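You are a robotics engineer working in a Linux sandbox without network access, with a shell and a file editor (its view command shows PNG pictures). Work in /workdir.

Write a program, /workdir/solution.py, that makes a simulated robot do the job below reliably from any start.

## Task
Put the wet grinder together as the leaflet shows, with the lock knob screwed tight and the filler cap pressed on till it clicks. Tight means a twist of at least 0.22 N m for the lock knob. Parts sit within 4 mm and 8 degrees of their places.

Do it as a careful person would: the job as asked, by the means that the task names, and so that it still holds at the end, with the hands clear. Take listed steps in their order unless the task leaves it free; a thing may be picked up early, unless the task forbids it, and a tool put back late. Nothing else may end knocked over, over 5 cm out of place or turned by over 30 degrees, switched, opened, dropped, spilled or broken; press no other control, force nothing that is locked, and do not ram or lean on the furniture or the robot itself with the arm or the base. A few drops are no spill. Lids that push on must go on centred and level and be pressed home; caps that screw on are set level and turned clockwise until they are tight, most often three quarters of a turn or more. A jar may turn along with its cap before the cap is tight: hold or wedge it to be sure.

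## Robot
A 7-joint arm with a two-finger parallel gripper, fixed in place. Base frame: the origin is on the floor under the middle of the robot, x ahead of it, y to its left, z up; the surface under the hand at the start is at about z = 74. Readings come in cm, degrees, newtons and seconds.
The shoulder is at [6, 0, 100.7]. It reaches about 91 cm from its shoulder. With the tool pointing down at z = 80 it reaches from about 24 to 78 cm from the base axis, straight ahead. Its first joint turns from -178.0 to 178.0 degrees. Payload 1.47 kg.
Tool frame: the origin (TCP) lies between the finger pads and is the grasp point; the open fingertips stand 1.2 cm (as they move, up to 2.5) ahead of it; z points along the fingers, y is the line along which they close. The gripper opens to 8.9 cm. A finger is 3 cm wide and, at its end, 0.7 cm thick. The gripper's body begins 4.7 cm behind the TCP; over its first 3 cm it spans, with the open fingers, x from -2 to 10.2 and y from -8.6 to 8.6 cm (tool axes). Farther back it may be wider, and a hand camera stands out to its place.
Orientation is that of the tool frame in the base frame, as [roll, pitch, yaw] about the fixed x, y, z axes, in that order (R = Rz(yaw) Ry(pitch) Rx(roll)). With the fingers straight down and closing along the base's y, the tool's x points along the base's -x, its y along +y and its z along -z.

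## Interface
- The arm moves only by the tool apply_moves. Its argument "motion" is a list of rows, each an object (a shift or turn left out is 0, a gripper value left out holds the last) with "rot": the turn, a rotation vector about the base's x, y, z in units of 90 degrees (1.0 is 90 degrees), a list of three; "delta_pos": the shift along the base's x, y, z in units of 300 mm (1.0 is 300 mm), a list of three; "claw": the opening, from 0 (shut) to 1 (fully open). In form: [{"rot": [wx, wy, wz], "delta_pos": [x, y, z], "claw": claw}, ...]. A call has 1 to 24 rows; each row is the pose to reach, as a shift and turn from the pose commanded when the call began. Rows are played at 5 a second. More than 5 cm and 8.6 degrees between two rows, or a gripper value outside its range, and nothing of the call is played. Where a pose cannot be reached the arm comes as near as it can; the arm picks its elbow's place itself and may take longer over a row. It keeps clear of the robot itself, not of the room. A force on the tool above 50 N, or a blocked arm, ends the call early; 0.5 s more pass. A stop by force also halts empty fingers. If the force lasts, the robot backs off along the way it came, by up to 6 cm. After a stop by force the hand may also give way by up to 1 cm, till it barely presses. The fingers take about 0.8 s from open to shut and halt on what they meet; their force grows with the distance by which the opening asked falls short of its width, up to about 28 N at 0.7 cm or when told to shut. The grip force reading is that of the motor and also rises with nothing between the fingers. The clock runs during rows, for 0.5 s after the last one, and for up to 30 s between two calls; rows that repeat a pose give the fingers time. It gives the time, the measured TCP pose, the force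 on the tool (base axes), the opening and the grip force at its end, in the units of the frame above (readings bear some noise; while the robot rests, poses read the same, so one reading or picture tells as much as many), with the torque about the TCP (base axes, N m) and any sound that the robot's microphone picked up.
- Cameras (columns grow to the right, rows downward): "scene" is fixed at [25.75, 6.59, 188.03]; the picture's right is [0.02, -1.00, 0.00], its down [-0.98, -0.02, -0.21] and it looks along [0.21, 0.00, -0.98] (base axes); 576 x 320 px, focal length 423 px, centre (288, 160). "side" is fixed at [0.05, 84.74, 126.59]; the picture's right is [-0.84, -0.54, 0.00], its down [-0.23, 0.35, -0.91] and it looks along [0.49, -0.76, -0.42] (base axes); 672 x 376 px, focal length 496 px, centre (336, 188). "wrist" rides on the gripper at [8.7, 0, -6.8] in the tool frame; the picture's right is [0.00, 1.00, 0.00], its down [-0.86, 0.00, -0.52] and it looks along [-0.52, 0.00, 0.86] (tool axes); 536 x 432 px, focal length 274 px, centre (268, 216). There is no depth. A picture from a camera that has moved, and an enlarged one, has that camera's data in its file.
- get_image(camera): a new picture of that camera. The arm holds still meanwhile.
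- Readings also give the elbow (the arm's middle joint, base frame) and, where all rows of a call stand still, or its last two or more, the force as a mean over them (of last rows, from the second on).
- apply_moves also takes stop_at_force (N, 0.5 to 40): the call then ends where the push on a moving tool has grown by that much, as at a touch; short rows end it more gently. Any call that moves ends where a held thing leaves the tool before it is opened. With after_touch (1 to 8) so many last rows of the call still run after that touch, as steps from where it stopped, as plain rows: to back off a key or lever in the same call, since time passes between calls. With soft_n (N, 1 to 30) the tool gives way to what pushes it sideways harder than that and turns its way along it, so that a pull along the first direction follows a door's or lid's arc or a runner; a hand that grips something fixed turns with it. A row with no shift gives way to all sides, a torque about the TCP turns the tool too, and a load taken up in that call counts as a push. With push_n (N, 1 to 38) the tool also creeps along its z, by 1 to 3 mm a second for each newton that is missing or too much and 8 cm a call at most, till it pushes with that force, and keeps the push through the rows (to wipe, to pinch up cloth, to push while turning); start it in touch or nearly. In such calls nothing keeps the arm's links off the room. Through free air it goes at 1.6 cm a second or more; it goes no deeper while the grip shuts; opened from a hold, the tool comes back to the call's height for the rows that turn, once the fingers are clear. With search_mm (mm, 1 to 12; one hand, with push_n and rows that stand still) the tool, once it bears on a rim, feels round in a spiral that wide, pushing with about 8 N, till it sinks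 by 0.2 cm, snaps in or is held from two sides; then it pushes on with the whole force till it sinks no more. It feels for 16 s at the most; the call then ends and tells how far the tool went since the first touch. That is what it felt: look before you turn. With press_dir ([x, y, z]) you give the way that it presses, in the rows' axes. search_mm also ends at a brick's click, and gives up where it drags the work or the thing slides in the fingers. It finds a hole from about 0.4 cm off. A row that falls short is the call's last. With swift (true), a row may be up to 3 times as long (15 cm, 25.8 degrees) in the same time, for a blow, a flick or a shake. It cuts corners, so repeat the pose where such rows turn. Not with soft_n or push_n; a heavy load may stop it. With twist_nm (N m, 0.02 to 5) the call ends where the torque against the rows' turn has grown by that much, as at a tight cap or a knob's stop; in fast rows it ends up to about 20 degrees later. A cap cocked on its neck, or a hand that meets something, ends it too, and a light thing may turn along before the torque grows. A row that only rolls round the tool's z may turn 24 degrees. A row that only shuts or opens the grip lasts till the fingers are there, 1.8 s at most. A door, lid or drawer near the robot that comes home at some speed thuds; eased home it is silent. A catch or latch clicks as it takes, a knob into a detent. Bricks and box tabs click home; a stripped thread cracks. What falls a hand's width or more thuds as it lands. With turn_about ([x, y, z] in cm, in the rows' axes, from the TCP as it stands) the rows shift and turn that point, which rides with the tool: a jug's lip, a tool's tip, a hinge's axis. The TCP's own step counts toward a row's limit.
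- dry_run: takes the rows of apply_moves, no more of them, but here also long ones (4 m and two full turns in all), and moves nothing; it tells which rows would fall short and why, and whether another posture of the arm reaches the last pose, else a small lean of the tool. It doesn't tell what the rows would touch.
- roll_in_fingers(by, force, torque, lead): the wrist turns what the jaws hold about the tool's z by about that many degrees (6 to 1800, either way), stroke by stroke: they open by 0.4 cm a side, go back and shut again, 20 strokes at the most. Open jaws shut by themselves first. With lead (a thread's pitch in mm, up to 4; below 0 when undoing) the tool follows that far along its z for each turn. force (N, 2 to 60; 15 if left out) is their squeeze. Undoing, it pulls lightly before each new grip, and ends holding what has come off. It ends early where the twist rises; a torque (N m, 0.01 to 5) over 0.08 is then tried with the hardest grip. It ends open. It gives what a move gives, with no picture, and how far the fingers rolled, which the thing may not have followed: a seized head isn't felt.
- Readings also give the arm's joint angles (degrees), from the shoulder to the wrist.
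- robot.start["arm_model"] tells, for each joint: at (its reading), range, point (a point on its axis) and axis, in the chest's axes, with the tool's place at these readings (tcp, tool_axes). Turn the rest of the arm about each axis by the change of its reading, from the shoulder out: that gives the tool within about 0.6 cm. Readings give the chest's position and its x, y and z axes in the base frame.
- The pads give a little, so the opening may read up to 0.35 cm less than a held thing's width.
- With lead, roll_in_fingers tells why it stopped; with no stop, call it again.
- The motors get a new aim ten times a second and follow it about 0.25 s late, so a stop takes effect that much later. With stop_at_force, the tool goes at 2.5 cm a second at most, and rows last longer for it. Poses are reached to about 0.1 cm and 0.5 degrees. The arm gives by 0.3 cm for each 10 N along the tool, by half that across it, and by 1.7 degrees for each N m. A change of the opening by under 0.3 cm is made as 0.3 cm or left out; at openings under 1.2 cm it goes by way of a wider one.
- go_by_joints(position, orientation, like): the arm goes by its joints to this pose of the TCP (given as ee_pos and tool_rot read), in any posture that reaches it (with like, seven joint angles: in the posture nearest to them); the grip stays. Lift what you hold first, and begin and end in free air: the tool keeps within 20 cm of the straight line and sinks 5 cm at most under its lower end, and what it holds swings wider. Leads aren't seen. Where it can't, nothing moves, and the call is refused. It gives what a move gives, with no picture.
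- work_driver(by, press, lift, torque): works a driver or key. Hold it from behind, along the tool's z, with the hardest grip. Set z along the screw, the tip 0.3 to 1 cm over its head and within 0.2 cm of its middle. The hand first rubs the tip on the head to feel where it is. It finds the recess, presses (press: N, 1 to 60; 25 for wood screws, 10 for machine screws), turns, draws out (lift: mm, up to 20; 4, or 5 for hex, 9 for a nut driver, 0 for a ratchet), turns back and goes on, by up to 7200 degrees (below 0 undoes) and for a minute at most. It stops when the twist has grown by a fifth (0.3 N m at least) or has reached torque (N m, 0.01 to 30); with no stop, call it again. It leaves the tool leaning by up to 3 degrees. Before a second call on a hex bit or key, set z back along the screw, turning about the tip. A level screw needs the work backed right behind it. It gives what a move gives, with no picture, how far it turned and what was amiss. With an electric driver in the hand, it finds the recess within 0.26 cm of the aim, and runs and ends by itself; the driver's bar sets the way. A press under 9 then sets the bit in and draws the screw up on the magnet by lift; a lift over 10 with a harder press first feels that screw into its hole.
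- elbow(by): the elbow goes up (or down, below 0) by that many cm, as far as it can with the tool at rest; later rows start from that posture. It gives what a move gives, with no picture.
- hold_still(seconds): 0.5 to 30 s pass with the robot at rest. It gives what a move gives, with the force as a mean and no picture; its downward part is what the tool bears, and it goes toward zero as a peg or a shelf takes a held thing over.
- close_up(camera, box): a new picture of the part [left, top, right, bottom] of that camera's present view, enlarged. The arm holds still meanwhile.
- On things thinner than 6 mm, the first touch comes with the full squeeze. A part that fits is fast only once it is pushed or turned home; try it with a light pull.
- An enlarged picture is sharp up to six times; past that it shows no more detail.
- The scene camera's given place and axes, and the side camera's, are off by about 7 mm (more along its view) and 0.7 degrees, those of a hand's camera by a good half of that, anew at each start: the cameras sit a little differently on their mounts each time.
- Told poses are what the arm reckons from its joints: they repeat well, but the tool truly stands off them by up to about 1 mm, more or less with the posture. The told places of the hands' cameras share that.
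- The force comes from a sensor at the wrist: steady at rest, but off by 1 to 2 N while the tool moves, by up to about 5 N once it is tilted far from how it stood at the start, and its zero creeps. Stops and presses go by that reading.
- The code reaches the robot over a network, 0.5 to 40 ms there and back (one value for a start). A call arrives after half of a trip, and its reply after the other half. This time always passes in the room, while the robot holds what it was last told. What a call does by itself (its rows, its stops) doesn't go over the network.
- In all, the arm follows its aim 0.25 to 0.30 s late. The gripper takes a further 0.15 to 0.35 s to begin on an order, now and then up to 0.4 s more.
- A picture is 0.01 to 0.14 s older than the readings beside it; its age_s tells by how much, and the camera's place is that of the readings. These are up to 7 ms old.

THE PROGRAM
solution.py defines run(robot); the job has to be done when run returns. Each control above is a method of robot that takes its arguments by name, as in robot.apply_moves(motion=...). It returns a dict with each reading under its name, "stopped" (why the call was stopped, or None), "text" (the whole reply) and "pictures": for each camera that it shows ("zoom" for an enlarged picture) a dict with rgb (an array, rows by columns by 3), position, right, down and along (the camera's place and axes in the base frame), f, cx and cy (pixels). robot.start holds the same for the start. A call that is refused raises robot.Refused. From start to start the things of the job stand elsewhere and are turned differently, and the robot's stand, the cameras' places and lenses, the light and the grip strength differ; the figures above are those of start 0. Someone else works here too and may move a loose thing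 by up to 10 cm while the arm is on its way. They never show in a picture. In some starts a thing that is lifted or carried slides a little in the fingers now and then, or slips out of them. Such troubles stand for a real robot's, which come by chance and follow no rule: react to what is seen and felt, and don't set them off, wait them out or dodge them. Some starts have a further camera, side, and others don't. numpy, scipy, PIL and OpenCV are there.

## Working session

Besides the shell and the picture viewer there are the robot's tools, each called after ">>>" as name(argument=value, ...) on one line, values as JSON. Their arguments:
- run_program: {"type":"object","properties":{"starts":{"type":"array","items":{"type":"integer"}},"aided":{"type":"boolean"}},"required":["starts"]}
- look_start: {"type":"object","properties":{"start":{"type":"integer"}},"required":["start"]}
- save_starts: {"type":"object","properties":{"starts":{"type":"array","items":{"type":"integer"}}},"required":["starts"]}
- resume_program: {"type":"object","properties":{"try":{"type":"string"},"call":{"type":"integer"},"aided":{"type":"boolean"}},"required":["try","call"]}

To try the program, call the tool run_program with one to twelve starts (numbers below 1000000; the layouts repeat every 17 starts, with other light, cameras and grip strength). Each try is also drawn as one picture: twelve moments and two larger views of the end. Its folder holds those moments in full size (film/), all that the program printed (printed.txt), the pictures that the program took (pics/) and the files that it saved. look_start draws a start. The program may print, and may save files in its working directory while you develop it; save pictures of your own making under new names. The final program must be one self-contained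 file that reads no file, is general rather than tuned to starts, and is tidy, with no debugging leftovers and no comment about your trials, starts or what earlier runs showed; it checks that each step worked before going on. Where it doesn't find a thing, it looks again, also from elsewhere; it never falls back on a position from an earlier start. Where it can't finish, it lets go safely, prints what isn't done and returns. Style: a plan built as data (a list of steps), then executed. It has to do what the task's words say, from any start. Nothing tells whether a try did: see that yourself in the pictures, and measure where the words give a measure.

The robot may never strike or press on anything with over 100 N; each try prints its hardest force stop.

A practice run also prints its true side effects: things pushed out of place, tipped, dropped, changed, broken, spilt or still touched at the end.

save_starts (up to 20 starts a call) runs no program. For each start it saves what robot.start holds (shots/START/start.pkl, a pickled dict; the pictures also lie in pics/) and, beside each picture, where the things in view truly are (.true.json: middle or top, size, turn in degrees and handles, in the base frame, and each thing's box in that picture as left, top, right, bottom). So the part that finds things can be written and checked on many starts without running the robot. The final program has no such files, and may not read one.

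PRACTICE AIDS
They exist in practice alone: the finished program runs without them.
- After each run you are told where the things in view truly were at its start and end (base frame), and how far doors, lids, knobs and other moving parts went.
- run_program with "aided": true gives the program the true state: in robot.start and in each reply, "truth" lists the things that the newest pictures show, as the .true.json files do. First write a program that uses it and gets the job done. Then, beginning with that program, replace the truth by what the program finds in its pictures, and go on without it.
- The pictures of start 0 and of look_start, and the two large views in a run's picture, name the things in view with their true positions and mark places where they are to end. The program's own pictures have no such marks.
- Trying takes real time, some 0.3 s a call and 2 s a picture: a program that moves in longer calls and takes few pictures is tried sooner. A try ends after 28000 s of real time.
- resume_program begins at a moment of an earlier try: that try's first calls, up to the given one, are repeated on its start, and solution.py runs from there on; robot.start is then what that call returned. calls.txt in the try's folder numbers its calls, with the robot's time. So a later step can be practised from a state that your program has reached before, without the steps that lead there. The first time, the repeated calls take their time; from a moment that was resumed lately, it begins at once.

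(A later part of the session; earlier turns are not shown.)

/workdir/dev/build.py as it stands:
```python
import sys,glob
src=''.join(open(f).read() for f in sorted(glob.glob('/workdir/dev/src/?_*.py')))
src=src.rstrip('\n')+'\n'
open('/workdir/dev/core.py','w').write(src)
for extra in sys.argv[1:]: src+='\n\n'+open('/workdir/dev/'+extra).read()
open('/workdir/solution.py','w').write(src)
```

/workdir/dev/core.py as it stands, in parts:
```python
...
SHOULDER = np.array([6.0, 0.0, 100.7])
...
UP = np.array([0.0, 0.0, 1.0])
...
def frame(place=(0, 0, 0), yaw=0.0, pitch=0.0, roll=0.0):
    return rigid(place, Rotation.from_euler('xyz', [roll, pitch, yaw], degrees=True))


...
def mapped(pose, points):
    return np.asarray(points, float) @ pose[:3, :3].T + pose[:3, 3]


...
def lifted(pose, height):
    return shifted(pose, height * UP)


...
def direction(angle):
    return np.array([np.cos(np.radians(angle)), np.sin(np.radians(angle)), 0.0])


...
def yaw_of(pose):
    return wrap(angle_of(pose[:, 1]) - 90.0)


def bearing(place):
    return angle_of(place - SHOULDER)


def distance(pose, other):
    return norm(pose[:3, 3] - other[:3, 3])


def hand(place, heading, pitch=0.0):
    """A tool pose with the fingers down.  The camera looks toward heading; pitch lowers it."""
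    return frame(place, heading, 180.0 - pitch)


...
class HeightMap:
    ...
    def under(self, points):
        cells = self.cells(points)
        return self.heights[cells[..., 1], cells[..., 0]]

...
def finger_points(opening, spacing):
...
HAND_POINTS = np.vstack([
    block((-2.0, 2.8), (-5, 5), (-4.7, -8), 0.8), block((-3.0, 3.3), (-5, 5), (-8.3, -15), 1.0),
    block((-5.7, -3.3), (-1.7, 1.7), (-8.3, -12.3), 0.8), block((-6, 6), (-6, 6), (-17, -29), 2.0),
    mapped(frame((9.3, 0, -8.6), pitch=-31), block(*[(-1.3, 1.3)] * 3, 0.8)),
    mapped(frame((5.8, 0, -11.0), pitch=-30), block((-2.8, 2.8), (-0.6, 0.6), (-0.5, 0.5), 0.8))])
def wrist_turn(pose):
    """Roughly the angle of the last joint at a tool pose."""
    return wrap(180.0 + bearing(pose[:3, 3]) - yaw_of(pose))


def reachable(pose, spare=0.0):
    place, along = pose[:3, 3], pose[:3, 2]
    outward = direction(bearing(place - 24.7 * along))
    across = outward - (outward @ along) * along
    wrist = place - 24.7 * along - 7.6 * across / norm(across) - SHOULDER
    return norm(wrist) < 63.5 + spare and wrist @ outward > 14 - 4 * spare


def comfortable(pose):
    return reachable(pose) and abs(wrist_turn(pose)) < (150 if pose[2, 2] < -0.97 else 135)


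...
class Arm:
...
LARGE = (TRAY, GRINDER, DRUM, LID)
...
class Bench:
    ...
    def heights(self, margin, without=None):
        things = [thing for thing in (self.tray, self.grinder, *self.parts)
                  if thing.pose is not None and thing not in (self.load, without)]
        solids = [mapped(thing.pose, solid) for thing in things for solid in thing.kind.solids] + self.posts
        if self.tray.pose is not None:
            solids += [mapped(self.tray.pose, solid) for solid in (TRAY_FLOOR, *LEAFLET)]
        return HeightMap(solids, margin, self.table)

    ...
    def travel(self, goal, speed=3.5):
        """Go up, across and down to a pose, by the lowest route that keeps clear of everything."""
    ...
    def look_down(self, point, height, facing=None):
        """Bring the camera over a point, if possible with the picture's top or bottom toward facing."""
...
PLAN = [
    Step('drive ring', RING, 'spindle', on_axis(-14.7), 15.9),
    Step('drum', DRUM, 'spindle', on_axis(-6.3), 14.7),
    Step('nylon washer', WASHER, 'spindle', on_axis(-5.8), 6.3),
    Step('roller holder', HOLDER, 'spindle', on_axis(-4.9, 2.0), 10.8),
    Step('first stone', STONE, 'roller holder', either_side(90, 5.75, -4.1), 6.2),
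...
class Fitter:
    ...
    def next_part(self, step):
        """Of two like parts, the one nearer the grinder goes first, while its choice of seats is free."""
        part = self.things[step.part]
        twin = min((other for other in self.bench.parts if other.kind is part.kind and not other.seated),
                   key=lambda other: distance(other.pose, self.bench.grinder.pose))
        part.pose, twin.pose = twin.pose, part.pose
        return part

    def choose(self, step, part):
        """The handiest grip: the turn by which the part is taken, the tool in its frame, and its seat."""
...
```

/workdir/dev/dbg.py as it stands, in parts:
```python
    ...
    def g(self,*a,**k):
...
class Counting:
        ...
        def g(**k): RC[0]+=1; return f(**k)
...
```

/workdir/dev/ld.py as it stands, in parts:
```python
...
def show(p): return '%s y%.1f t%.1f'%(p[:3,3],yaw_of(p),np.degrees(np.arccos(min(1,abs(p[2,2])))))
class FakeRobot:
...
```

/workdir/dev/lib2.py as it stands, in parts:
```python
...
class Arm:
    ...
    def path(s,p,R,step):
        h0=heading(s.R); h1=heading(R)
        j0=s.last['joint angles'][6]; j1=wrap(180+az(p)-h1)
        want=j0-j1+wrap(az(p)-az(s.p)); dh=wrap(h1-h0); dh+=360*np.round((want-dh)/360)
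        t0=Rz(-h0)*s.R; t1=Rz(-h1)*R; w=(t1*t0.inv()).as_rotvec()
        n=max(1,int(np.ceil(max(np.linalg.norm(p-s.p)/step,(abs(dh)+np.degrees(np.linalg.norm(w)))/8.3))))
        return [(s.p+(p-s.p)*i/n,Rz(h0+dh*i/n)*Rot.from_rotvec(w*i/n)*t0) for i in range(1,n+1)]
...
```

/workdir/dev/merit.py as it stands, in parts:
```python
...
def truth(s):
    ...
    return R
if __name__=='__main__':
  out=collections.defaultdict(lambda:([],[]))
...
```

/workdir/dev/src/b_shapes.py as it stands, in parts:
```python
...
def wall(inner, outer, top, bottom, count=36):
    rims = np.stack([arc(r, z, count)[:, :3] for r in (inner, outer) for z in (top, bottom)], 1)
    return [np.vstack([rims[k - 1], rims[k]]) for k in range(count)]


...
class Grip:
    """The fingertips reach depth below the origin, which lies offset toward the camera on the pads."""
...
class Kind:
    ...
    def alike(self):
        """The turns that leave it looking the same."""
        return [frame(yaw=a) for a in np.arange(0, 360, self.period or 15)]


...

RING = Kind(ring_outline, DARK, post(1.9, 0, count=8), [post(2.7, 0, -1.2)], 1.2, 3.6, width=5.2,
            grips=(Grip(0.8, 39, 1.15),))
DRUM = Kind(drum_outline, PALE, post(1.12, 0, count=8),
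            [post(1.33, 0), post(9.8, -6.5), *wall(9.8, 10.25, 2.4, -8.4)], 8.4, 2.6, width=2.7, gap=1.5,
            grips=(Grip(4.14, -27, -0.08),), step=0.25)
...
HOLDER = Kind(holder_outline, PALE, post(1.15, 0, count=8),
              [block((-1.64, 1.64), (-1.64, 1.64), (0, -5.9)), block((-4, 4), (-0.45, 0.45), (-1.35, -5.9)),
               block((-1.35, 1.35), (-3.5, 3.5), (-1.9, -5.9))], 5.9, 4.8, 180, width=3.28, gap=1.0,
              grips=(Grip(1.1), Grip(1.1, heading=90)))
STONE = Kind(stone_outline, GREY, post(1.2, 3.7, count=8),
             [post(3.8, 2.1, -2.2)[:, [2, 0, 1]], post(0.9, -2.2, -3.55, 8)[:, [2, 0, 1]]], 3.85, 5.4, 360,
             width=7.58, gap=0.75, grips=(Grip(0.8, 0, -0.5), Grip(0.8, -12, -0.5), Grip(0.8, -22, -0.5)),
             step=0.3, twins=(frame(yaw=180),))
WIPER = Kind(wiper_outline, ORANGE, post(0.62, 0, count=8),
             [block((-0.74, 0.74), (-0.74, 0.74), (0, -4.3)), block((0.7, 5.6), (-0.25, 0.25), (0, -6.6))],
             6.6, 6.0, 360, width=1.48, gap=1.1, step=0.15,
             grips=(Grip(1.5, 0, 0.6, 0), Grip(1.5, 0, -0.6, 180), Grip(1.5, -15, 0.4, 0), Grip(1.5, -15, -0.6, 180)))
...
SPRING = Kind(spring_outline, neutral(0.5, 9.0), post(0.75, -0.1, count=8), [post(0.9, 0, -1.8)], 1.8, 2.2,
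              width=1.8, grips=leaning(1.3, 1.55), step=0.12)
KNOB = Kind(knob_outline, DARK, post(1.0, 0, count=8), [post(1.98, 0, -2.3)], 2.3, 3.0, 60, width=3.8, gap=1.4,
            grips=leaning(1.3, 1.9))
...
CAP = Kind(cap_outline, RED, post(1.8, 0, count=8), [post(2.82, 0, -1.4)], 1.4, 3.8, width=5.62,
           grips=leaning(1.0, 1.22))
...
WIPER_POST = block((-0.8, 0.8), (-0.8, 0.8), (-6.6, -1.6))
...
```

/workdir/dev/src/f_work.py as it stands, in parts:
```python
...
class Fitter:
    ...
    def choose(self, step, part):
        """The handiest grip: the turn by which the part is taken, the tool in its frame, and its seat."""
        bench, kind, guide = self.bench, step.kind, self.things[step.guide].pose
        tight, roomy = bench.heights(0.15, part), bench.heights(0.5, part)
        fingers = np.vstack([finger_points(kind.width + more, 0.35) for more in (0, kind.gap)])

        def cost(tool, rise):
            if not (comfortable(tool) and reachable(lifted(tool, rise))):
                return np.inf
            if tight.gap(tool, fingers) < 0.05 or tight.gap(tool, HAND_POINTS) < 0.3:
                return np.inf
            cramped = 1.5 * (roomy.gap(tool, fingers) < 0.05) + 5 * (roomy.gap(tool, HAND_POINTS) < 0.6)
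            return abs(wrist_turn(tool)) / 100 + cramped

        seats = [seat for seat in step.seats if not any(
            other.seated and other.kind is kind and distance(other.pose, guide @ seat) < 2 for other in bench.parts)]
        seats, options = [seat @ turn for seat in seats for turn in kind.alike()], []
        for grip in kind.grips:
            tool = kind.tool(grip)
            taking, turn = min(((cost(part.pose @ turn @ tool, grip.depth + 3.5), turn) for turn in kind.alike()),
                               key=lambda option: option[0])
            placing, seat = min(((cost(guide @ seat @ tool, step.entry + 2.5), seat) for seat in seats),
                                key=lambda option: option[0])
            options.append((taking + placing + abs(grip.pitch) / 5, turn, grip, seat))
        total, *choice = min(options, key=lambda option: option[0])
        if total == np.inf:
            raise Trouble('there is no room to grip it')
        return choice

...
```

```bash
cd /workdir/dev; sed -i 's/\[post(1.33, 0), post(9.8, -6.5)/[post(1.1, 0), post(9.8, -6.5)/' src/b_shapes.py; python build.py; cat > plan17.py <<'E'
from ld import *
from merit import truth
import time
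class FA(Arm):
    def __init__(s,r):
        super().__init__(r); s._t=s.aim; s.w=8.89; s.path=0; s.n=0
    @property
    def tool(s): return getattr(s,'_t',None) if hasattr(s,'_t') else Arm.tool.fget(s)
    @property
    def opening(s): return s.w
    def move(s,g,speed=0): s.path+=distance(s._t,g); s.n+=1; s._t=s.aim=g
    def grip(s,w): s.w=w
core.Arm=FA
def setup(s):
    T=truth(s); f=Fitter(FakeRobot(s)); b=f.bench
    c,a=T['GRINDER'][0]; b.grinder.pose=frame((c[0],c[1],74),a); b.spindle.pose=b.grinder.pose@frame((0,0,23.3))
    c,a=T['TRAY'][0]; b.tray.pose=frame((c[0],c[1],74),a+90)
    if b.tray.pose[:3, 0] @ direction(bearing(b.tray.place)) < 0: b.tray.pose = b.tray.pose @ frame(yaw=180)
    N={id(getattr(core,k)):k for k in T}; used={}
    for p in b.parts:
        k=N[id(p.kind)]; i=used[k]=used.get(k,-1)+1
        L=[]
        for c,a in T[k]:
            if all(norm(c-x[0])>1 for x in L): L.append((c,a))
        c,a=L[i]; p.pose=frame((c[0],c[1],p.kind.height+(74 if p.kind in LARGE else 74.4)),a+90*(k=='HOLDER'))
    b.posts=[mapped(p.pose,WIPER_POST) for p in b.parts if p.kind is WIPER]
    b.arm.move(hand(SHOULDER+36*direction(bearing(b.grinder.place))+16*UP,bearing(b.grinder.place)+180,-15))
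    return f
if __name__=='__main__':
  for s in map(int,sys.argv[1:] or range(17)):
    try: f=setup(s)
    except Exception as e: print(s,'setup',repr(e)); continue
    b=f.bench; arm=b.arm; out=[]
    for step in PLAN:
        part=f.next_part(step); guide=f.things[step.guide]; k=step.kind; stage='look'
        try:
            b.look_down(part.place,19); eye=(arm.tool@arm.lens)[:3,3]-part.place
            stage='choose'; turn,grip,seat=f.choose(step,part); part.pose=part.pose@turn; tool=k.tool(grip)
            stage='hover'; arm.grip(k.width+k.gap); b.travel(lifted(part.pose@tool,grip.depth+3.8*(k is STONE)+3))
            arm.move(lifted(part.pose@tool,2.5)); arm.grip(k.width); b.load,b.held=part,inv(tool); w0=wrist_turn(arm.tool)
            stage='carry'; b.travel(lifted(guide.pose@seat@tool,step.entry+2.5))
            out.append('%s %d/%d/%d%s'%(step.part.split()[-1][:4],grip.pitch,w0,wrist_turn(arm.tool),'' if norm(eye-19*UP)<1 else '(%.0f,%.0f)'%(norm(eye[:2]),eye[2])))
            part.pose=guide.pose@seat; arm.move(lifted(part.pose@tool,grip.depth+5+3.8*(k is STONE))); arm.grip(k.width+k.gap)
        except Trouble as e:
            out.append('**%s %s**'%(step.part,stage)); part.pose=guide.pose@[x for x in step.seats if not any(o.seated and o.kind is k and distance(o.pose,guide.pose@x)<2 for o in b.parts)][0]
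        b.load=None; part.seated=True
    print(s,' '.join(out))
E
time python plan17.py
```

```text
0 ring 39/35/-32 drum -27/1/-3 wash 0/54/-3 hold 0/-12/9 **first stone choose** **second stone choose** **first wiper choose** **second wiper choose** plat 0/7/-3 spri 0/0/-3 knob 0/81/11 lid 0/6/-3 cap 0/133/-3
1 ring 39/37/-22 drum -27/-3/7 wash 0/55/7 **roller holder choose** **first stone choose** **second stone choose** **first wiper choose** **second wiper choose** plat 0/7/7 spri 0/0/7 knob 0/83/22 lid -10/5/7 cap -10/-15/7
2 **drive ring choose** drum -27/0/-1 wash 0/44/-1 **roller holder choose** **first stone choose** **second stone choose** wipe 0/62/-2 wipe 0/-125/-3 plat 0/-3/-1 spri 0/3/-1 knob 0/70/-1 lid -10/-5/-1 cap -10/-26/-1
3 ring 39/60/-18 drum -27/0/-3 wash 0/64/-3 **roller holder choose** **first stone choose** **second stone choose** wipe 0/92/22 wipe 0/-98/26 plat 0/3/-3 spri 0/-5/-3 knob 0/-89/26 lid -30/3/-3 cap -10/-7/-3
4 **drive ring choose** drum -27/4/-6 wash 0/51/-5 **roller holder choose** **first stone choose** **second stone choose** wipe 0/71/6 wipe 0/-116/7 plat 0/3/-5 spri 0/-4/-5 knob -10/16/8 lid -20/-3/-5 cap -20/9/-5
5 setup IndexError('list index out of range')
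6 **drive ring choose** drum -27/-4/-3 wash 0/46/-3 **roller holder choose** **first stone choose** **second stone choose** **first wiper choose** **second wiper choose** plat 0/-1/-3 spri 0/5/-33 knob 0/72/-3 lid -20/7/-3 cap -10/-24/-3
7 ring 39/65/-32 drum -27/0/-2 wash 0/55/-2 hold 0/-11/10 **first stone choose** **second stone choose** **first wiper choose** **second wiper choose** plat 0/-6/-2 spri 0/0/-2 knob 0/81/12 lid -20/3/-2 cap -10/-15/-2
8 setup IndexError('list index out of range')
9 setup IndexError('list index out of range')
10 setup IndexError('list index out of range')
11 **drive ring carry** drum -27/-5/-5 wash 0/52/9 **roller holder choose** **first stone choose** **second stone choose** wipe 0/74/7 **second wiper choose** plat 0/4/-5 spri 0/-3/-5 knob 0/78/9 lid -20/3/-5 cap -10/-19/-5
12 ring 39/33/-34 drum -27/1/-4 wash 0/52/-4 hold 0/-15/8 **first stone choose** **second stone choose** **first wiper choose** **second wiper choose** plat 0/4/-4 spri 0/-3/-4 knob 0/79/10 lid -10/1/-4 cap -10/-19/-4
13 setup IndexError('list index out of range')
14 setup IndexError('list index out of range')
15 ring 39/59/-30 drum -27/2/0 wash 0/48/-30 hold 0/-20/12 **first stone choose** **second stone choose** wipe 0/69/11 wipe 0/-120/13 plat 0/0/0 spri 0/-6/0 knob 0/75/14 lid 0/1/0 cap -10/-22/0
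16 **drive ring choose** drum -27/0/3 wash 0/47/3 **roller holder choose** **first stone choose** **second stone choose** wipe 0/66/1 wipe 0/-121/1 plat 0/0/3 spri 0/6/3 knob 0/73/3 lid -20/1/3 cap -10/-23/3
real	0m23.822s
user	0m22.226s
sys	0m0.880s
```

```bash
cd /workdir/dev; cat > t6.py <<'E'
from plan17 import *
def dbg(s,k):
    f=setup(s); b=f.bench
    for step in PLAN[:k]:
        part=f.next_part(step); guide=f.things[step.guide]
        part.pose=guide.pose@[x for x in step.seats if not any(o.seated and o.kind is step.kind and distance(o.pose,guide.pose@x)<2 for o in b.parts)][0]; part.seated=True
    step=PLAN[k]; kind=step.kind; part=f.next_part(step); guide=f.things[step.guide].pose
    tight=b.heights(0.15,part); fingers=np.vstack([finger_points(kind.width+m,0.35) for m in (0,kind.gap)])
    def worst(t,P):
        p=mapped(t,P); g=p[:,2]-tight.under(p); i=g.argmin(); return '%.2f@%s'%(g[i],P[i].round(1))
    print('==',s,step.part,show(part.pose))
    for grip in kind.grips:
      tool=kind.tool(grip)
      for nm,bases in (('take',[part.pose]),('put',[guide@x for x in step.seats])):
        for base in bases:
          for turn in kind.alike()[::1 if kind.period else 3]:
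            t=base@turn@tool
            if comfortable(t) or kind.period: print(nm,grip.pitch,grip.heading,round(wrist_turn(t)),comfortable(t),worst(t,fingers),worst(t,HAND_POINTS))
for a in sys.argv[1:]: dbg(*map(int,a.split(':')))
E
python t6.py 2:0 1:3 0:4 0:6
```

```text
== 2 drive ring [ 31.8 -58.   75.6] y-135.0 t0.0
take 39 0.0 -111 True 0.15@[1.6 2.6 2.2] -12.58@[ 9.7 -1.3 -6.8]
take 39 0.0 114 True 0.15@[1.6 2.6 2.2] -1.15@[ 2.8  5.  -4.7]
put 39 0.0 133 True 0.15@[1.6 2.6 2.2] 2.02@[ 9.7 -1.3 -6.8]
put 39 0.0 88 True 0.15@[1.6 2.6 2.2] 4.47@[ 7.5  0.  -8.2]
put 39 0.0 43 True 0.15@[1.6 2.6 2.2] 2.02@[ 9.7 -1.3 -6.8]
put 39 0.0 -1 True 0.15@[1.6 2.6 2.2] -5.58@[ 9.7 -1.3 -6.8]
put 39 0.0 -46 True 0.15@[1.6 2.6 2.2] 2.02@[ 9.7 -1.3 -6.8]
put 39 0.0 -90 True 0.15@[1.6 2.6 2.2] 4.75@[ 2.8 -5.  -4.7]
== 1 roller holder [46.2 -6.2 80.3] y2.0 t0.0
take 0.0 0.0 169 False 4.80@[-1.6  1.6  2.4] 8.47@[ 8.1 -1.3 -7.8]
take 0.0 0.0 -11 True 4.80@[-1.6  1.6  2.4] 11.05@[-2.  -5.  -4.7]
put 0.0 0.0 -160 False -0.20@[-0.2  1.6  2.4] 1.15@[ 0.4 -0.4 -4.7]
put 0.0 0.0 20 True -0.20@[0.2 1.6 2.4] 1.15@[-0.4 -0.4 -4.7]
take 0.0 90 79 True 4.80@[-1.6  1.6  2.4] 11.95@[-2.  -5.  -4.7]
take 0.0 90 -101 True 4.80@[-1.6  1.6  2.4] 11.95@[-2.  -5.  -4.7]
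put 0.0 90 110 True -0.20@[-0.2  1.6  2.4] 1.15@[-0.4 -0.4 -4.7]
put 0.0 90 -70 True -0.20@[0.2 1.6 2.4] 1.15@[-0.4 -0.4 -4.7]
== 0 first stone [ 36.29 -10.25  78.25] y-91.0 t0.0
take 0 0.0 -107 True 1.07@[-0.9  6.5 -2.9] 4.55@[ 9.7 -1.3 -6.8]
put 0 0.0 107 True -0.11@[-0.9  7.7 -4.1] 2.25@[  5.9   0.  -10.4]
put 0 0.0 -88 True -0.11@[-0.9  7.7 -4.1] 2.65@[  5.2  -0.6 -10.8]
take -12 0.0 -107 True 0.89@[-0.9  6.5 -2.9] 4.11@[-5.7 -1.7 -8.3]
put -12 0.0 108 True -1.67@[-0.9 -6.5 -2.7] 0.03@[-2.  -5.  -4.7]
put -12 0.0 -88 True -1.67@[-0.9  6.5 -2.7] 0.03@[-2.  -5.  -4.7]
take -22 0.0 -108 True 0.81@[-0.3  6.5 -2.9] 2.74@[-5.7 -1.7 -8.3]
put -22 0.0 108 True -3.53@[-1.6  5.5 -1.3] -0.55@[-2.  -4.2 -4.7]
put -22 0.0 -89 True -3.53@[-1.6  5.5 -1.3] -0.55@[-2.  -4.2 -4.7]
== 0 first wiper [43.34 -7.58 81.  ] y-91.0 t0.0
take 0 0 -101 True 0.10@[-0.2  0.7  2.5] -4.25@[ 9.2 -1.3 -7.2]
put 0 0 -171 False -1.15@[ 0.9 -0.7  2.5] 4.70@[ 2.8 -1.2 -4.7]
put 0 0 11 True -1.15@[0.2 0.7 2.5] 4.70@[ 2.8 -1.2 -4.7]
take 0 180 79 True 0.10@[-1.6  0.7  2.5] 7.30@[-1.2 -0.4 -4.7]
put 0 180 9 True -1.15@[-1.2  0.7  2.5] 3.40@[-4.5 -0.3 -8.3]
put 0 180 -169 False -1.15@[-1.6 -0.7  2.5] 3.40@[-4.5 -0.3 -8.3]
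take -15 0 -102 True -0.14@[-0.5  0.7  2.5] 7.35@[-5.7 -0.3 -8.3]
put -15 0 -171 False -1.03@[ 0.9 -0.7  2.5] 4.11@[-2.  5. -6.]
put -15 0 11 True -1.21@[0.2 0.7 2.5] 4.73@[ 7.5  0.  -8.2]
take -15 180 80 True -0.15@[-1.6  0.7  2.5] -4.79@[-5.7 -1.7 -8.3]
put -15 180 9 True -1.31@[-1.2  0.7  2.5] -0.81@[-2.   0.4 -4.7]
put -15 180 -169 False -1.40@[-1.6 -0.7  2.5] -0.81@[-2.  -0.4 -4.7]
```

```bash
cd /workdir/dev; grep -n "stone" m*.py lib2.py | cut -c1-260; sed -n 60,110p lib2.py; cat > t7.py <<'E'
from plan17 import *
for s in (2,4,6,11,16):
    f=setup(s); b=f.bench; part=f.things['drive ring']; kind=RING
    tight=b.heights(0.15,part); fingers=np.vstack([finger_points(kind.width+m,0.35) for m in (0.5,kind.gap)])
    def worst(t,P):
        p=mapped(t,P); g=p[:,2]-tight.under(p); i=g.argmin(); return '%.1f@%s'%(g[i],','.join('%.0f'%x for x in P[i]))
    o=[]
    for w in range(50,125,7):
        t=frame(part.place,bearing(part.place)+180-w)@kind.tool(kind.grips[0])
        o.append('%d%s %s'%(w,'' if comfortable(t) and reachable(lifted(t,4.3)) else 'X',worst(t,HAND_POINTS)))
    print(s,round(norm((part.place-SHOULDER)[:2])),' | '.join(o))
E
python t7.py
```

```text
m1.py:14:print('button',T([('stone_2',170,365-290),('stone_6',177,360-290)],536/360))
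m1.py:15:print('button2',T([('stone2_2',170,75),('stone2_6',177,80)],536/360))
m3.py:4:def stone(P,C):
m3.py:11:go('stone_[268]',stone,xy,x=36.45,y=-10.25,z=78.27,a=-.7,r=3.8,re=3.7,hw=2.1,rb=.8,yb=3.5,rb2=.9,yb2=3.05,rc=1.1,yc=-2.25)
m3.py:12:go('stone2_[168]',stone,xy,x=36.35,y=-19.55,z=78.27,a=-.7,r=3.8,re=3.7,hw=2.1,rb=.8,yb=3.5,rb2=.9,yb2=3.05,rc=1.1,yc=-2.25)
merit.py:3:N={'wet grinder':'GRINDER','drive ring':'RING','grinder drum':'DRUM','nylon washer':'WASHER','roller holder':'HOLDER','roller stone':'STONE','batter wiper':'WIPER','pressure plate':'PLATE','steel spring':'SPRING','drum lid':'LID','lock knob':'KNOB',
        return p
def proj(p,X):
    d=np.array(X,float)-p['position']; z=d@p['along']
    return np.array([p['cx']+p['f']*(d@p['right'])/z,p['cy']+p['f']*(d@p['down'])/z]),z
def zoom(a,p,name,X,r,cam='wrist'):
    H,W=p['rgb'].shape[:2]
    (u,v),z=proj(p,X); h=min(H/2,p['f']*r/z); w=h*W/H
    if z<0 or not(0<u<W and 0<v<H): return None
    u=np.clip(u,w,W-w); v=np.clip(v,h,H-h)
    return a.pic(name,cam,[max(0,u-w),max(0,v-h),min(W,u+w),min(H,v+h)])
SIDE=dict(position=np.array([0.05,84.74,126.59]),right=np.array([-0.8391,-0.5439,0.]),down=np.array([-0.2282,0.3521,-0.9077]),along=np.array([0.4937,-0.7617,-0.4196]),f=496.5,cx=336.,cy=188.,rgb=np.zeros((376,672,3)))
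S=np.array([44.42,10.25,97.35]); G=3.0
def pick(a,name,top,h,pitch,w,depth,xo=0,gap=1.0,safe=103):
    top=np.array(top); R=down(h,pitch); p=top-depth*Z-R.apply([xo,0,tip(w)])
    a.go([a.p[0],a.p[1],max(safe,a.p[2])]); a.go([p[0],p[1],safe],R); a.grip(min(8.89,w+gap))
    a.go(p+3*Z,R); print(a.exact(p+(depth+.3)*Z,R)); a.go(p,R,step=.5,stop_at_force=6); a.say(name+' down')
    a.grip(0); a.say('shut'); rel=(a.R.inv().apply(top-a.p),a.R.inv())
    a.go(a.p+2*Z,step=.5); a.go([a.p[0],a.p[1],safe],hold=4); a.say('up'); a.pic(name+'_hand')
    return rel
def over(a,rel,top,turn,dz=0):
    R=Rz(turn)*rel[1].inv(); return np.array(top)+dz*Z-R.apply(rel[0]),R
def put(a,name,rel,xy,ztop0,ztop1,turn,w,safe=106,force=5,side=True):
    p,R=over(a,rel,[xy[0],xy[1],ztop0],turn)
    a.go([a.p[0],a.p[1],max(safe,p[2]+1)]); a.go([p[0],p[1],a.p[2]],R); a.go(p+.7*Z,R); print(a.exact(p,R)); a.pic(name+'_over'); a.say(name+' over')
    a.go(p+(ztop1-ztop0)*Z,R,step=.5,stop_at_force=force); a.say(name+' in'); print('  top now',a.p+a.R.apply(rel[0]))
    a.pic(name+'_in'); zoom(a,SIDE,name+'_side',[44.4,10.2,93],11,'side')
    if w: a.grip(w); a.say('open'); a.go(a.p+1.5*Z,step=.5,stop_at_force=6); a.go([a.p[0],a.p[1],safe]); a.say('away')
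def inspect(a,name,z=92,r=6):
    a.go([S[0]-6,S[1],105],down(180)); p=a.pic(name+'_w'); zoom(a,p,name+'_z',[S[0],S[1],z],r)
def exact(s,p,R):
    s.go(p+.25*Z,R); s.go(p,R); return np.round(s.p-p,2)
Arm.exact=exact
def at(r,a): return S[:2]+r*np.array([np.cos(np.radians(a+G)),np.sin(np.radians(a+G))])
2 63 50X 0.6@10,-1,-7 | 57X 0.7@10,1,-7 | 64X 0.7@10,0,-7 | 71 0.7@10,-1,-7 | 78 0.7@10,-1,-7 | 85 2.0@11,-1,-9 | 92 1.5@10,1,-7 | 99 -0.6@3,5,-5 | 106 -1.2@3,5,-5 | 113 -1.2@3,5,-5 | 120 -0.6@3,4,-5
4 66 50X 0.6@10,-1,-7 | 57X 0.6@10,-1,-7 | 64X 0.7@10,1,-7 | 71X 0.7@10,0,-7 | 78X 0.7@10,-1,-7 | 85 0.7@10,-1,-7 | 92 2.0@11,-1,-9 | 99 1.2@1,5,-5 | 106 -0.6@3,5,-5 | 113 -1.2@3,5,-5 | 120 -1.2@3,5,-5
6 63 50X 0.6@10,-1,-7 | 57X 1.3@9,1,-7 | 64X 0.7@10,0,-7 | 71 0.7@10,-1,-7 | 78 0.7@10,-1,-7 | 85 2.0@11,-1,-9 | 92 1.5@10,1,-7 | 99 -0.6@3,5,-5 | 106 -1.2@3,5,-5 | 113 -1.2@3,5,-5 | 120 -1.2@3,5,-5
11 61 50X 0.6@10,-1,-7 | 57X 0.6@10,-1,-7 | 64 1.9@9,1,-7 | 71 0.7@10,1,-7 | 78 0.7@10,-1,-7 | 85 0.7@10,-1,-7 | 92 2.0@11,-1,-9 | 99 1.5@10,1,-7 | 106 -0.6@3,5,-5 | 113 -1.2@3,5,-5 | 120 -1.2@3,5,-5
16 62 50X 0.6@10,-1,-7 | 57X 1.8@9,-1,-7 | 64X 0.7@10,1,-7 | 71 0.7@10,-1,-7 | 78 0.7@10,-1,-7 | 85 1.9@9,-1,-7 | 92 1.5@10,1,-7 | 99 -0.6@3,5,-5 | 106 -1.2@3,5,-5 | 113 -1.2@3,5,-5 | 120 -1.2@3,5,-5
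```

```bash
cd /workdir/dev; sed -i 's/for more in (0, kind.gap)\]/for more in (0.5, kind.gap)]/' src/f_work.py; sed -i 's/for m in (0,kind.gap)/for m in (0.5,kind.gap)/; s/\[::1 if kind.period else 3\]//' t6.py; python build.py; python t6.py 2:0 | grep take; grep -n -i "stone" ../runs/0{12,13,14,15,16,17,18}_*/solution.py | grep -v "^.*def " | cut -c1-250 | head
```

```text
take 39 0.0 -111 True 0.22@[1.6 2.8 2.1] -12.58@[ 9.7 -1.3 -6.8]
take 39 0.0 -126 True 0.22@[1.6 2.8 2.1] -12.58@[ 9.7 -1.3 -6.8]
take 39 0.0 129 True -0.14@[0.9 3.9 2. ] -0.13@[ 2.8  3.5 -6. ]
take 39 0.0 114 True 0.22@[1.6 2.8 2.1] -1.15@[ 2.8  5.  -4.7]
take 39 0.0 99 True -0.97@[ 0.9  6.4 -3.4] -0.64@[ 2.8  5.  -5.4]
take 39 0.0 84 True -2.10@[ 1.6  4.6 -0.7] 2.01@[11.1 -1.3 -9. ]
take 39 0.0 -81 True 0.22@[1.6 2.8 2.1] -5.14@[  3.3  -5.  -11.2]
take 39 0.0 -96 True 0.22@[1.6 2.8 2.1] -12.58@[ 9.7 -1.3 -6.8]
```

```bash
cd /workdir/dev; python - <<'E'
p='src/b_shapes.py'; s=open(p).read()
s=s.replace("*wall(9.8, 10.25, 2.4, -8.4)","*wall(10.0, 10.25, 2.4, -8.4)")
s=s.replace("grips=(Grip(0.8, 0, -0.5), Grip(0.8, -12, -0.5), Grip(0.8, -22, -0.5)),","grips=(Grip(0.7, 0, -0.6),),")
s=s.replace("1.2, 3.6, width=5.2,\n","1.2, 3.6, width=5.3, gap=0.7,\n")
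s=s.replace("np.arange(0, 360, self.period or 15)","np.arange(0, 360, self.period or 6)")
open(p,'w').write(s)
p='plan17.py'; s=open(p).read()
s=s.replace("def setup(s):\n    T=truth(s);","""def fill(T):
    T0=truth(0)
    for k in T0:
        L=[]
        for c,a in T[k]:
            if all(norm(c-x[0])>1 for x in L): L.append((c,a))
        T[k]=L; L0=[]
        for c,a in T0[k]:
            if all(norm(c-x[0])>1 for x in L0): L0.append((c,a))
        ref='TRAY' if T['TRAY'] and k not in('DRUM','LID') else [r for r in ('GRINDER','TRAY') if T[r]][0]
        M=frame(T[ref][0][0],T[ref][0][1])@inv(frame(T0[ref][0][0],T0[ref][0][1]))
        for c,a in L0:
            c=mapped(M,c)
            if len(L)<len(L0) and all(norm((c-x[0])[:2])>4 for x in L): L.append((c,a+yaw_of(M)))
    return T
def setup(s):
    T=fill(truth(s));""")
open(p,'w').write(s)
E
python build.py; time python plan17.py
```

```text
0 ring 39/38/-35 drum -27/-1/0 wash 0/51/0 hold 0/-12/9 **first stone choose** **second stone choose** wipe 0/78/8 wipe 0/-112/11 plat 0/1/0 spri 0/2/0 knob 0/81/11 lid 0/0/0 cap 0/133/-6
1 ring 39/40/-25 drum -27/2/-1 wash 0/52/-1 hold 0/-10/20 **first stone choose** **second stone choose** wipe 0/81/18 wipe 0/-112/22 plat 0/1/-1 spri 0/-2/-1 knob 0/83/22 lid -10/0/-1 cap -10/-9/4
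2 **drive ring choose** drum -27/0/-1 wash 0/41/-25 hold 0/-25/-3 **first stone choose** **second stone choose** wipe 0/62/-2 wipe 0/-125/-3 plat 0/2/-1 spri 0/-2/-1 knob 0/70/-1 lid -10/0/-1 cap -10/-26/22
3 ring 39/54/-21 drum -27/2/2 wash 0/61/2 hold 0/0/24 **first stone choose** **second stone choose** wipe 0/92/22 wipe 0/-98/26 plat 0/0/2 spri 0/0/2 knob 0/-89/26 lid -30/-3/2 cap -10/-1/-3
4 **drive ring choose** drum -27/-1/-3 wash 0/48/-2 hold 0/-18/7 **first stone choose** **second stone choose** wipe 0/71/6 wipe 0/-116/7 plat 0/-2/-2 spri 0/-1/-2 knob -10/16/8 lid -20/2/-2 cap -20/3/-2
5 **drive ring choose** drum -27/-2/-1 wash -20/68/22 hold 0/-22/2 **first stone choose** **second stone choose** wipe 0/66/1 wipe 0/-122/2 plat -10/58/-1 spri 0/0/-1 **lock knob choose** lid -10/0/-1 **filler cap choose**
6 ring 39/-66/44 drum -27/-1/2 wash 0/43/-27 hold 0/-24/-5 **first stone choose** **second stone choose** wipe 0/64/-4 wipe 0/-123/-5 plat 0/-1/2 spri 0/0/2 knob 0/72/-3 lid -20/-1/2 cap -10/-18/-14
7 ring 39/51/-35 drum -27/-2/0 wash 0/52/0 hold 0/-11/10 **first stone choose** **second stone choose** wipe 0/79/9 wipe 0/-110/11 plat 0/2/0 spri 0/-2/0 knob 0/81/12 lid -20/0/0 cap -10/-15/12
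8 **drive ring carry** drum -27/-1/3 wash 0/67/38 hold 0/-9/6 **first stone choose** **second stone choose** wipe 0/82/6 wipe 0/-107/7 plat 0/0/2 spri 0/0/2 knob 0/143/8 lid -20/0/2 cap -30/22/15
9 ring 39/53/-40 drum -27/-1/1 wash 0/43/1 hold 0/-16/5 **first stone choose** **second stone choose** wipe 0/73/4 wipe 0/-115/5 plat 0/-1/1 spri 0/0/1 knob 0/78/7 lid -10/0/1 cap 0/148/-4
10 ring 39/47/-44 drum -27/0/-2 wash 0/-10/33 hold 0/-23/1 **first stone choose** **second stone choose** wipe 0/65/1 wipe 0/-123/1 plat 0/-1/-2 spri 0/-2/-2 knob 0/-46/3 lid 0/-1/-2 cap 0/143/21
11 **drive ring carry** drum -27/-2/-2 wash 0/43/-2 hold 0/-16/7 **first stone choose** **second stone choose** wipe 0/74/7 wipe 0/-115/8 plat 0/-1/-2 spri 0/0/-2 knob 0/78/9 lid -20/0/-2 cap -10/-13/-49
12 ring 39/36/-37 drum -27/-1/-1 wash 0/49/-1 hold 0/-15/8 **first stone choose** **second stone choose** wipe 0/75/7 wipe 0/-115/9 plat 0/-1/-1 spri 0/0/-1 knob 0/79/10 lid -10/1/-1 cap -10/-19/10
13 **drive ring choose** drum -27/2/0 wash -10/59/-12 hold 0/-18/-2 **first stone choose** **second stone choose** wipe 0/71/-2 wipe 0/-117/-3 plat 0/51/0 spri 0/-2/0 knob -10/16/0 lid -20/0/0 cap -20/45/0
14 ring 39/59/-30 drum -27/-1/0 wash 0/73/-42 hold 0/-8/15 **first stone choose** **second stone choose** wipe 0/82/14 wipe 0/-107/16 plat 0/59/0 spri 0/0/0 knob 0/-35/17 lid -30/-2/0 cap -20/22/-12
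15 ring 39/32/-33 drum -27/0/2 wash 0/45/80 hold 0/-20/12 **first stone choose** **second stone choose** wipe 0/69/11 wipe 0/-120/13 plat 0/0/2 spri 0/2/2 knob 0/75/14 lid 0/-1/2 cap -10/-22/-3
16 **drive ring carry** drum -27/0/-2 wash 0/44/-2 hold 0/-22/1 **first stone choose** **second stone choose** wipe 0/66/1 wipe 0/-121/1 plat 0/0/-2 spri 0/0/-2 knob 0/73/3 lid -20/1/-2 cap -10/-17/-8
real	0m52.810s
user	0m50.833s
sys	0m1.012s
```

```bash
cd /workdir/dev; python t6.py 0:4; python t6.py 4:0 13:0| grep "take\|==" | grep -v " -1[0-9][0-9] \| -[89][0-9] "; python t6.py 5:10 | grep "take -30\|take 0\|==";  python - <<'E'
import sys; sys.path.insert(0,'/workdir/dev')
from plan17 import *
for s in (4,5,13,8,11,16):
    f=setup(s); T=inv(f.bench.tray.pose); print(s,[(p.name[-5:],mapped(T,p.place)[:2].round(1).tolist()) for p in f.bench.parts if p.kind in (RING,HOLDER,KNOB,SPRING,CAP)], round(norm((f.things['lock knob'].place-SHOULDER)[:2])),round(norm((f.things['filler cap'].place-SHOULDER)[:2])))
E
```

```text
== 0 first stone [ 36.29 -10.25  78.25] y-91.0 t0.0
take 0 0.0 -107 True 1.33@[-0.9  6.7 -3.1] 4.65@[ 9.7 -1.3 -6.8]
put 0 0.0 107 True -0.01@[-0.9  7.7 -4.1] 2.75@[  5.2  -0.6 -10.8]
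put 0 0.0 -88 True -0.01@[-0.9 -7.7 -4.1] 2.75@[  5.2  -0.6 -10.8]
== 4 drive ring [62.1 34.4 75.6] y-44.0 t0.0
take 39 0.0 129 True 0.19@[0.2 3.6 2.1] -0.65@[ 2.8  4.2 -5.4]
take 39 0.0 123 True 0.22@[1.6 2.9 2.1] -1.17@[ 2.8  5.  -4.7]
take 39 0.0 117 True 0.22@[1.6 2.9 2.1] -1.17@[ 2.8  5.  -4.7]
take 39 0.0 111 True 0.22@[1.6 2.9 2.1] -1.17@[ 2.8  5.  -4.7]
take 39 0.0 105 True -0.97@[ 0.9  6.4 -3.4] -0.65@[ 2.8  5.  -5.4]
take 39 0.0 99 True -1.23@[ 1.6  4.2 -1.9] 1.19@[ 1.2  5.  -4.7]
take 39 0.0 93 True -1.72@[ 1.6  4.2 -1.2] 1.70@[ 0.4  5.  -4.7]
take 39 0.0 87 True -1.45@[ 1.6  4.4 -1.6] 0.71@[ 9.7 -1.3 -6.8]
take 39 0.0 81 True -1.05@[ 0.9  4.8 -1.6] 0.71@[ 9.7 -1.3 -6.8]
== 13 drive ring [ 68.5 -19.1  75.6] y-92.0 t0.0
take 39 0.0 135 True 0.22@[1.6 2.9 2.1] -0.14@[ 2.8  3.5 -6. ]
take 39 0.0 129 True 0.22@[1.6 2.9 2.1] -0.65@[ 2.8  4.2 -5.4]
take 39 0.0 123 True 0.22@[1.6 2.9 2.1] -1.17@[ 2.8  5.  -4.7]
take 39 0.0 117 True 0.22@[1.6 2.9 2.1] -1.17@[ 2.8  5.  -4.7]
take 39 0.0 111 True 0.22@[1.6 2.9 2.1] -1.17@[ 2.8  5.  -4.7]
take 39 0.0 105 True -0.97@[ 0.9  6.4 -3.4] -1.17@[ 2.8  5.  -4.7]
take 39 0.0 99 True -1.23@[ 1.6  3.9 -1.9] 1.19@[ 1.2  5.  -4.7]
take 39 0.0 93 True -1.94@[ 1.6  4.4 -1. ] 1.55@[10.4 -1.3 -7.9]
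take 39 0.0 87 True -1.94@[ 1.6  4.4 -1. ] 0.71@[ 9.7 -1.3 -6.8]
take 39 0.0 81 True -1.05@[ 0.9  4.6 -1.6] 0.71@[ 9.7 -1.3 -6.8]
== 5 lock knob [68.2 33.1 76.7] y-45.0 t0.0
take 0.0 0.0 -107 True -6.42@[-1.6  3.1  2.2] -1.49@[-2.   4.2 -4.7]
take 0.0 0.0 -167 False -4.55@[-1.6  2.2  2.4] 0.11@[-5.7  1.  -8.3]
take 0.0 0.0 133 True -5.40@[-1.6 -3.5  1.2] -1.49@[-2.  -5.  -4.7]
take 0.0 0.0 73 True -6.42@[ 0.9 -3.1  2.2] -1.49@[-2.  -5.  -4.7]
take 0.0 0.0 13 True -4.55@[ 1.6 -2.2  2.4] -8.82@[10.1 -1.3 -7.4]
take 0.0 0.0 -47 True -5.40@[1.6 3.5 1.2] -7.70@[10.7  1.3 -8.5]
take -30 0.0 -107 False -8.50@[-0.9  7.3 -4.7] -5.04@[-2.   5.  -4.7]
take -30 0.0 -167 False -6.50@[-0.9  7.1 -4.7] -12.39@[ -6.    2.6 -17. ]
take -30 0.0 133 False -7.01@[-0.9 -6.4 -4.1] -12.39@[ -6.  -6. -17.]
take -30 0.0 73 True -6.90@[-0.9 -6.7 -4.2] -3.04@[-2.  -5.  -4.7]
take -30 0.0 13 True -5.27@[ 1.6 -3.3  2.2] 4.66@[ 9.7 -1.3 -6.8]
take -30 0.0 -47 True -5.44@[1.2 3.3 2.2] 3.36@[ 2.8  5.  -4.7]
4 [(' ring', [9.0, 5.5]), ('older', [-0.0, 4.0]), ('pring', [8.5, -0.9]), (' knob', [16.5, 4.9]), ('r cap', [16.2, -4.5])] 73 76
5 [(' ring', [13.2, 3.4]), ('older', [4.3, 1.4]), ('pring', [13.1, -2.8]), (' knob', [20.8, 3.5]), ('r cap', [21.0, -6.0])] 70 73
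13 [(' ring', [6.0, 4.2]), ('older', [-3.0, 2.9]), ('pring', [5.4, -2.1]), (' knob', [13.5, 3.5]), ('r cap', [13.0, -6.0])] 73 75
8 [(' ring', [10.2, 4.9]), ('older', [1.2, 3.9]), ('pring', [9.3, -1.4]), (' knob', [17.6, 4.0]), ('r cap', [16.8, -5.5])] 69 70
11 [(' ring', [9.0, 5.5]), ('older', [0.0, 4.0]), ('pring', [8.5, -0.8]), (' knob', [16.5, 5.0]), ('r cap', [16.2, -4.5])] 68 70
16 [(' ring', [9.1, 5.5]), ('older', [0.1, 4.0]), ('pring', [8.6, -0.8]), (' knob', [16.5, 4.9]), ('r cap', [16.3, -4.5])] 70 73
```

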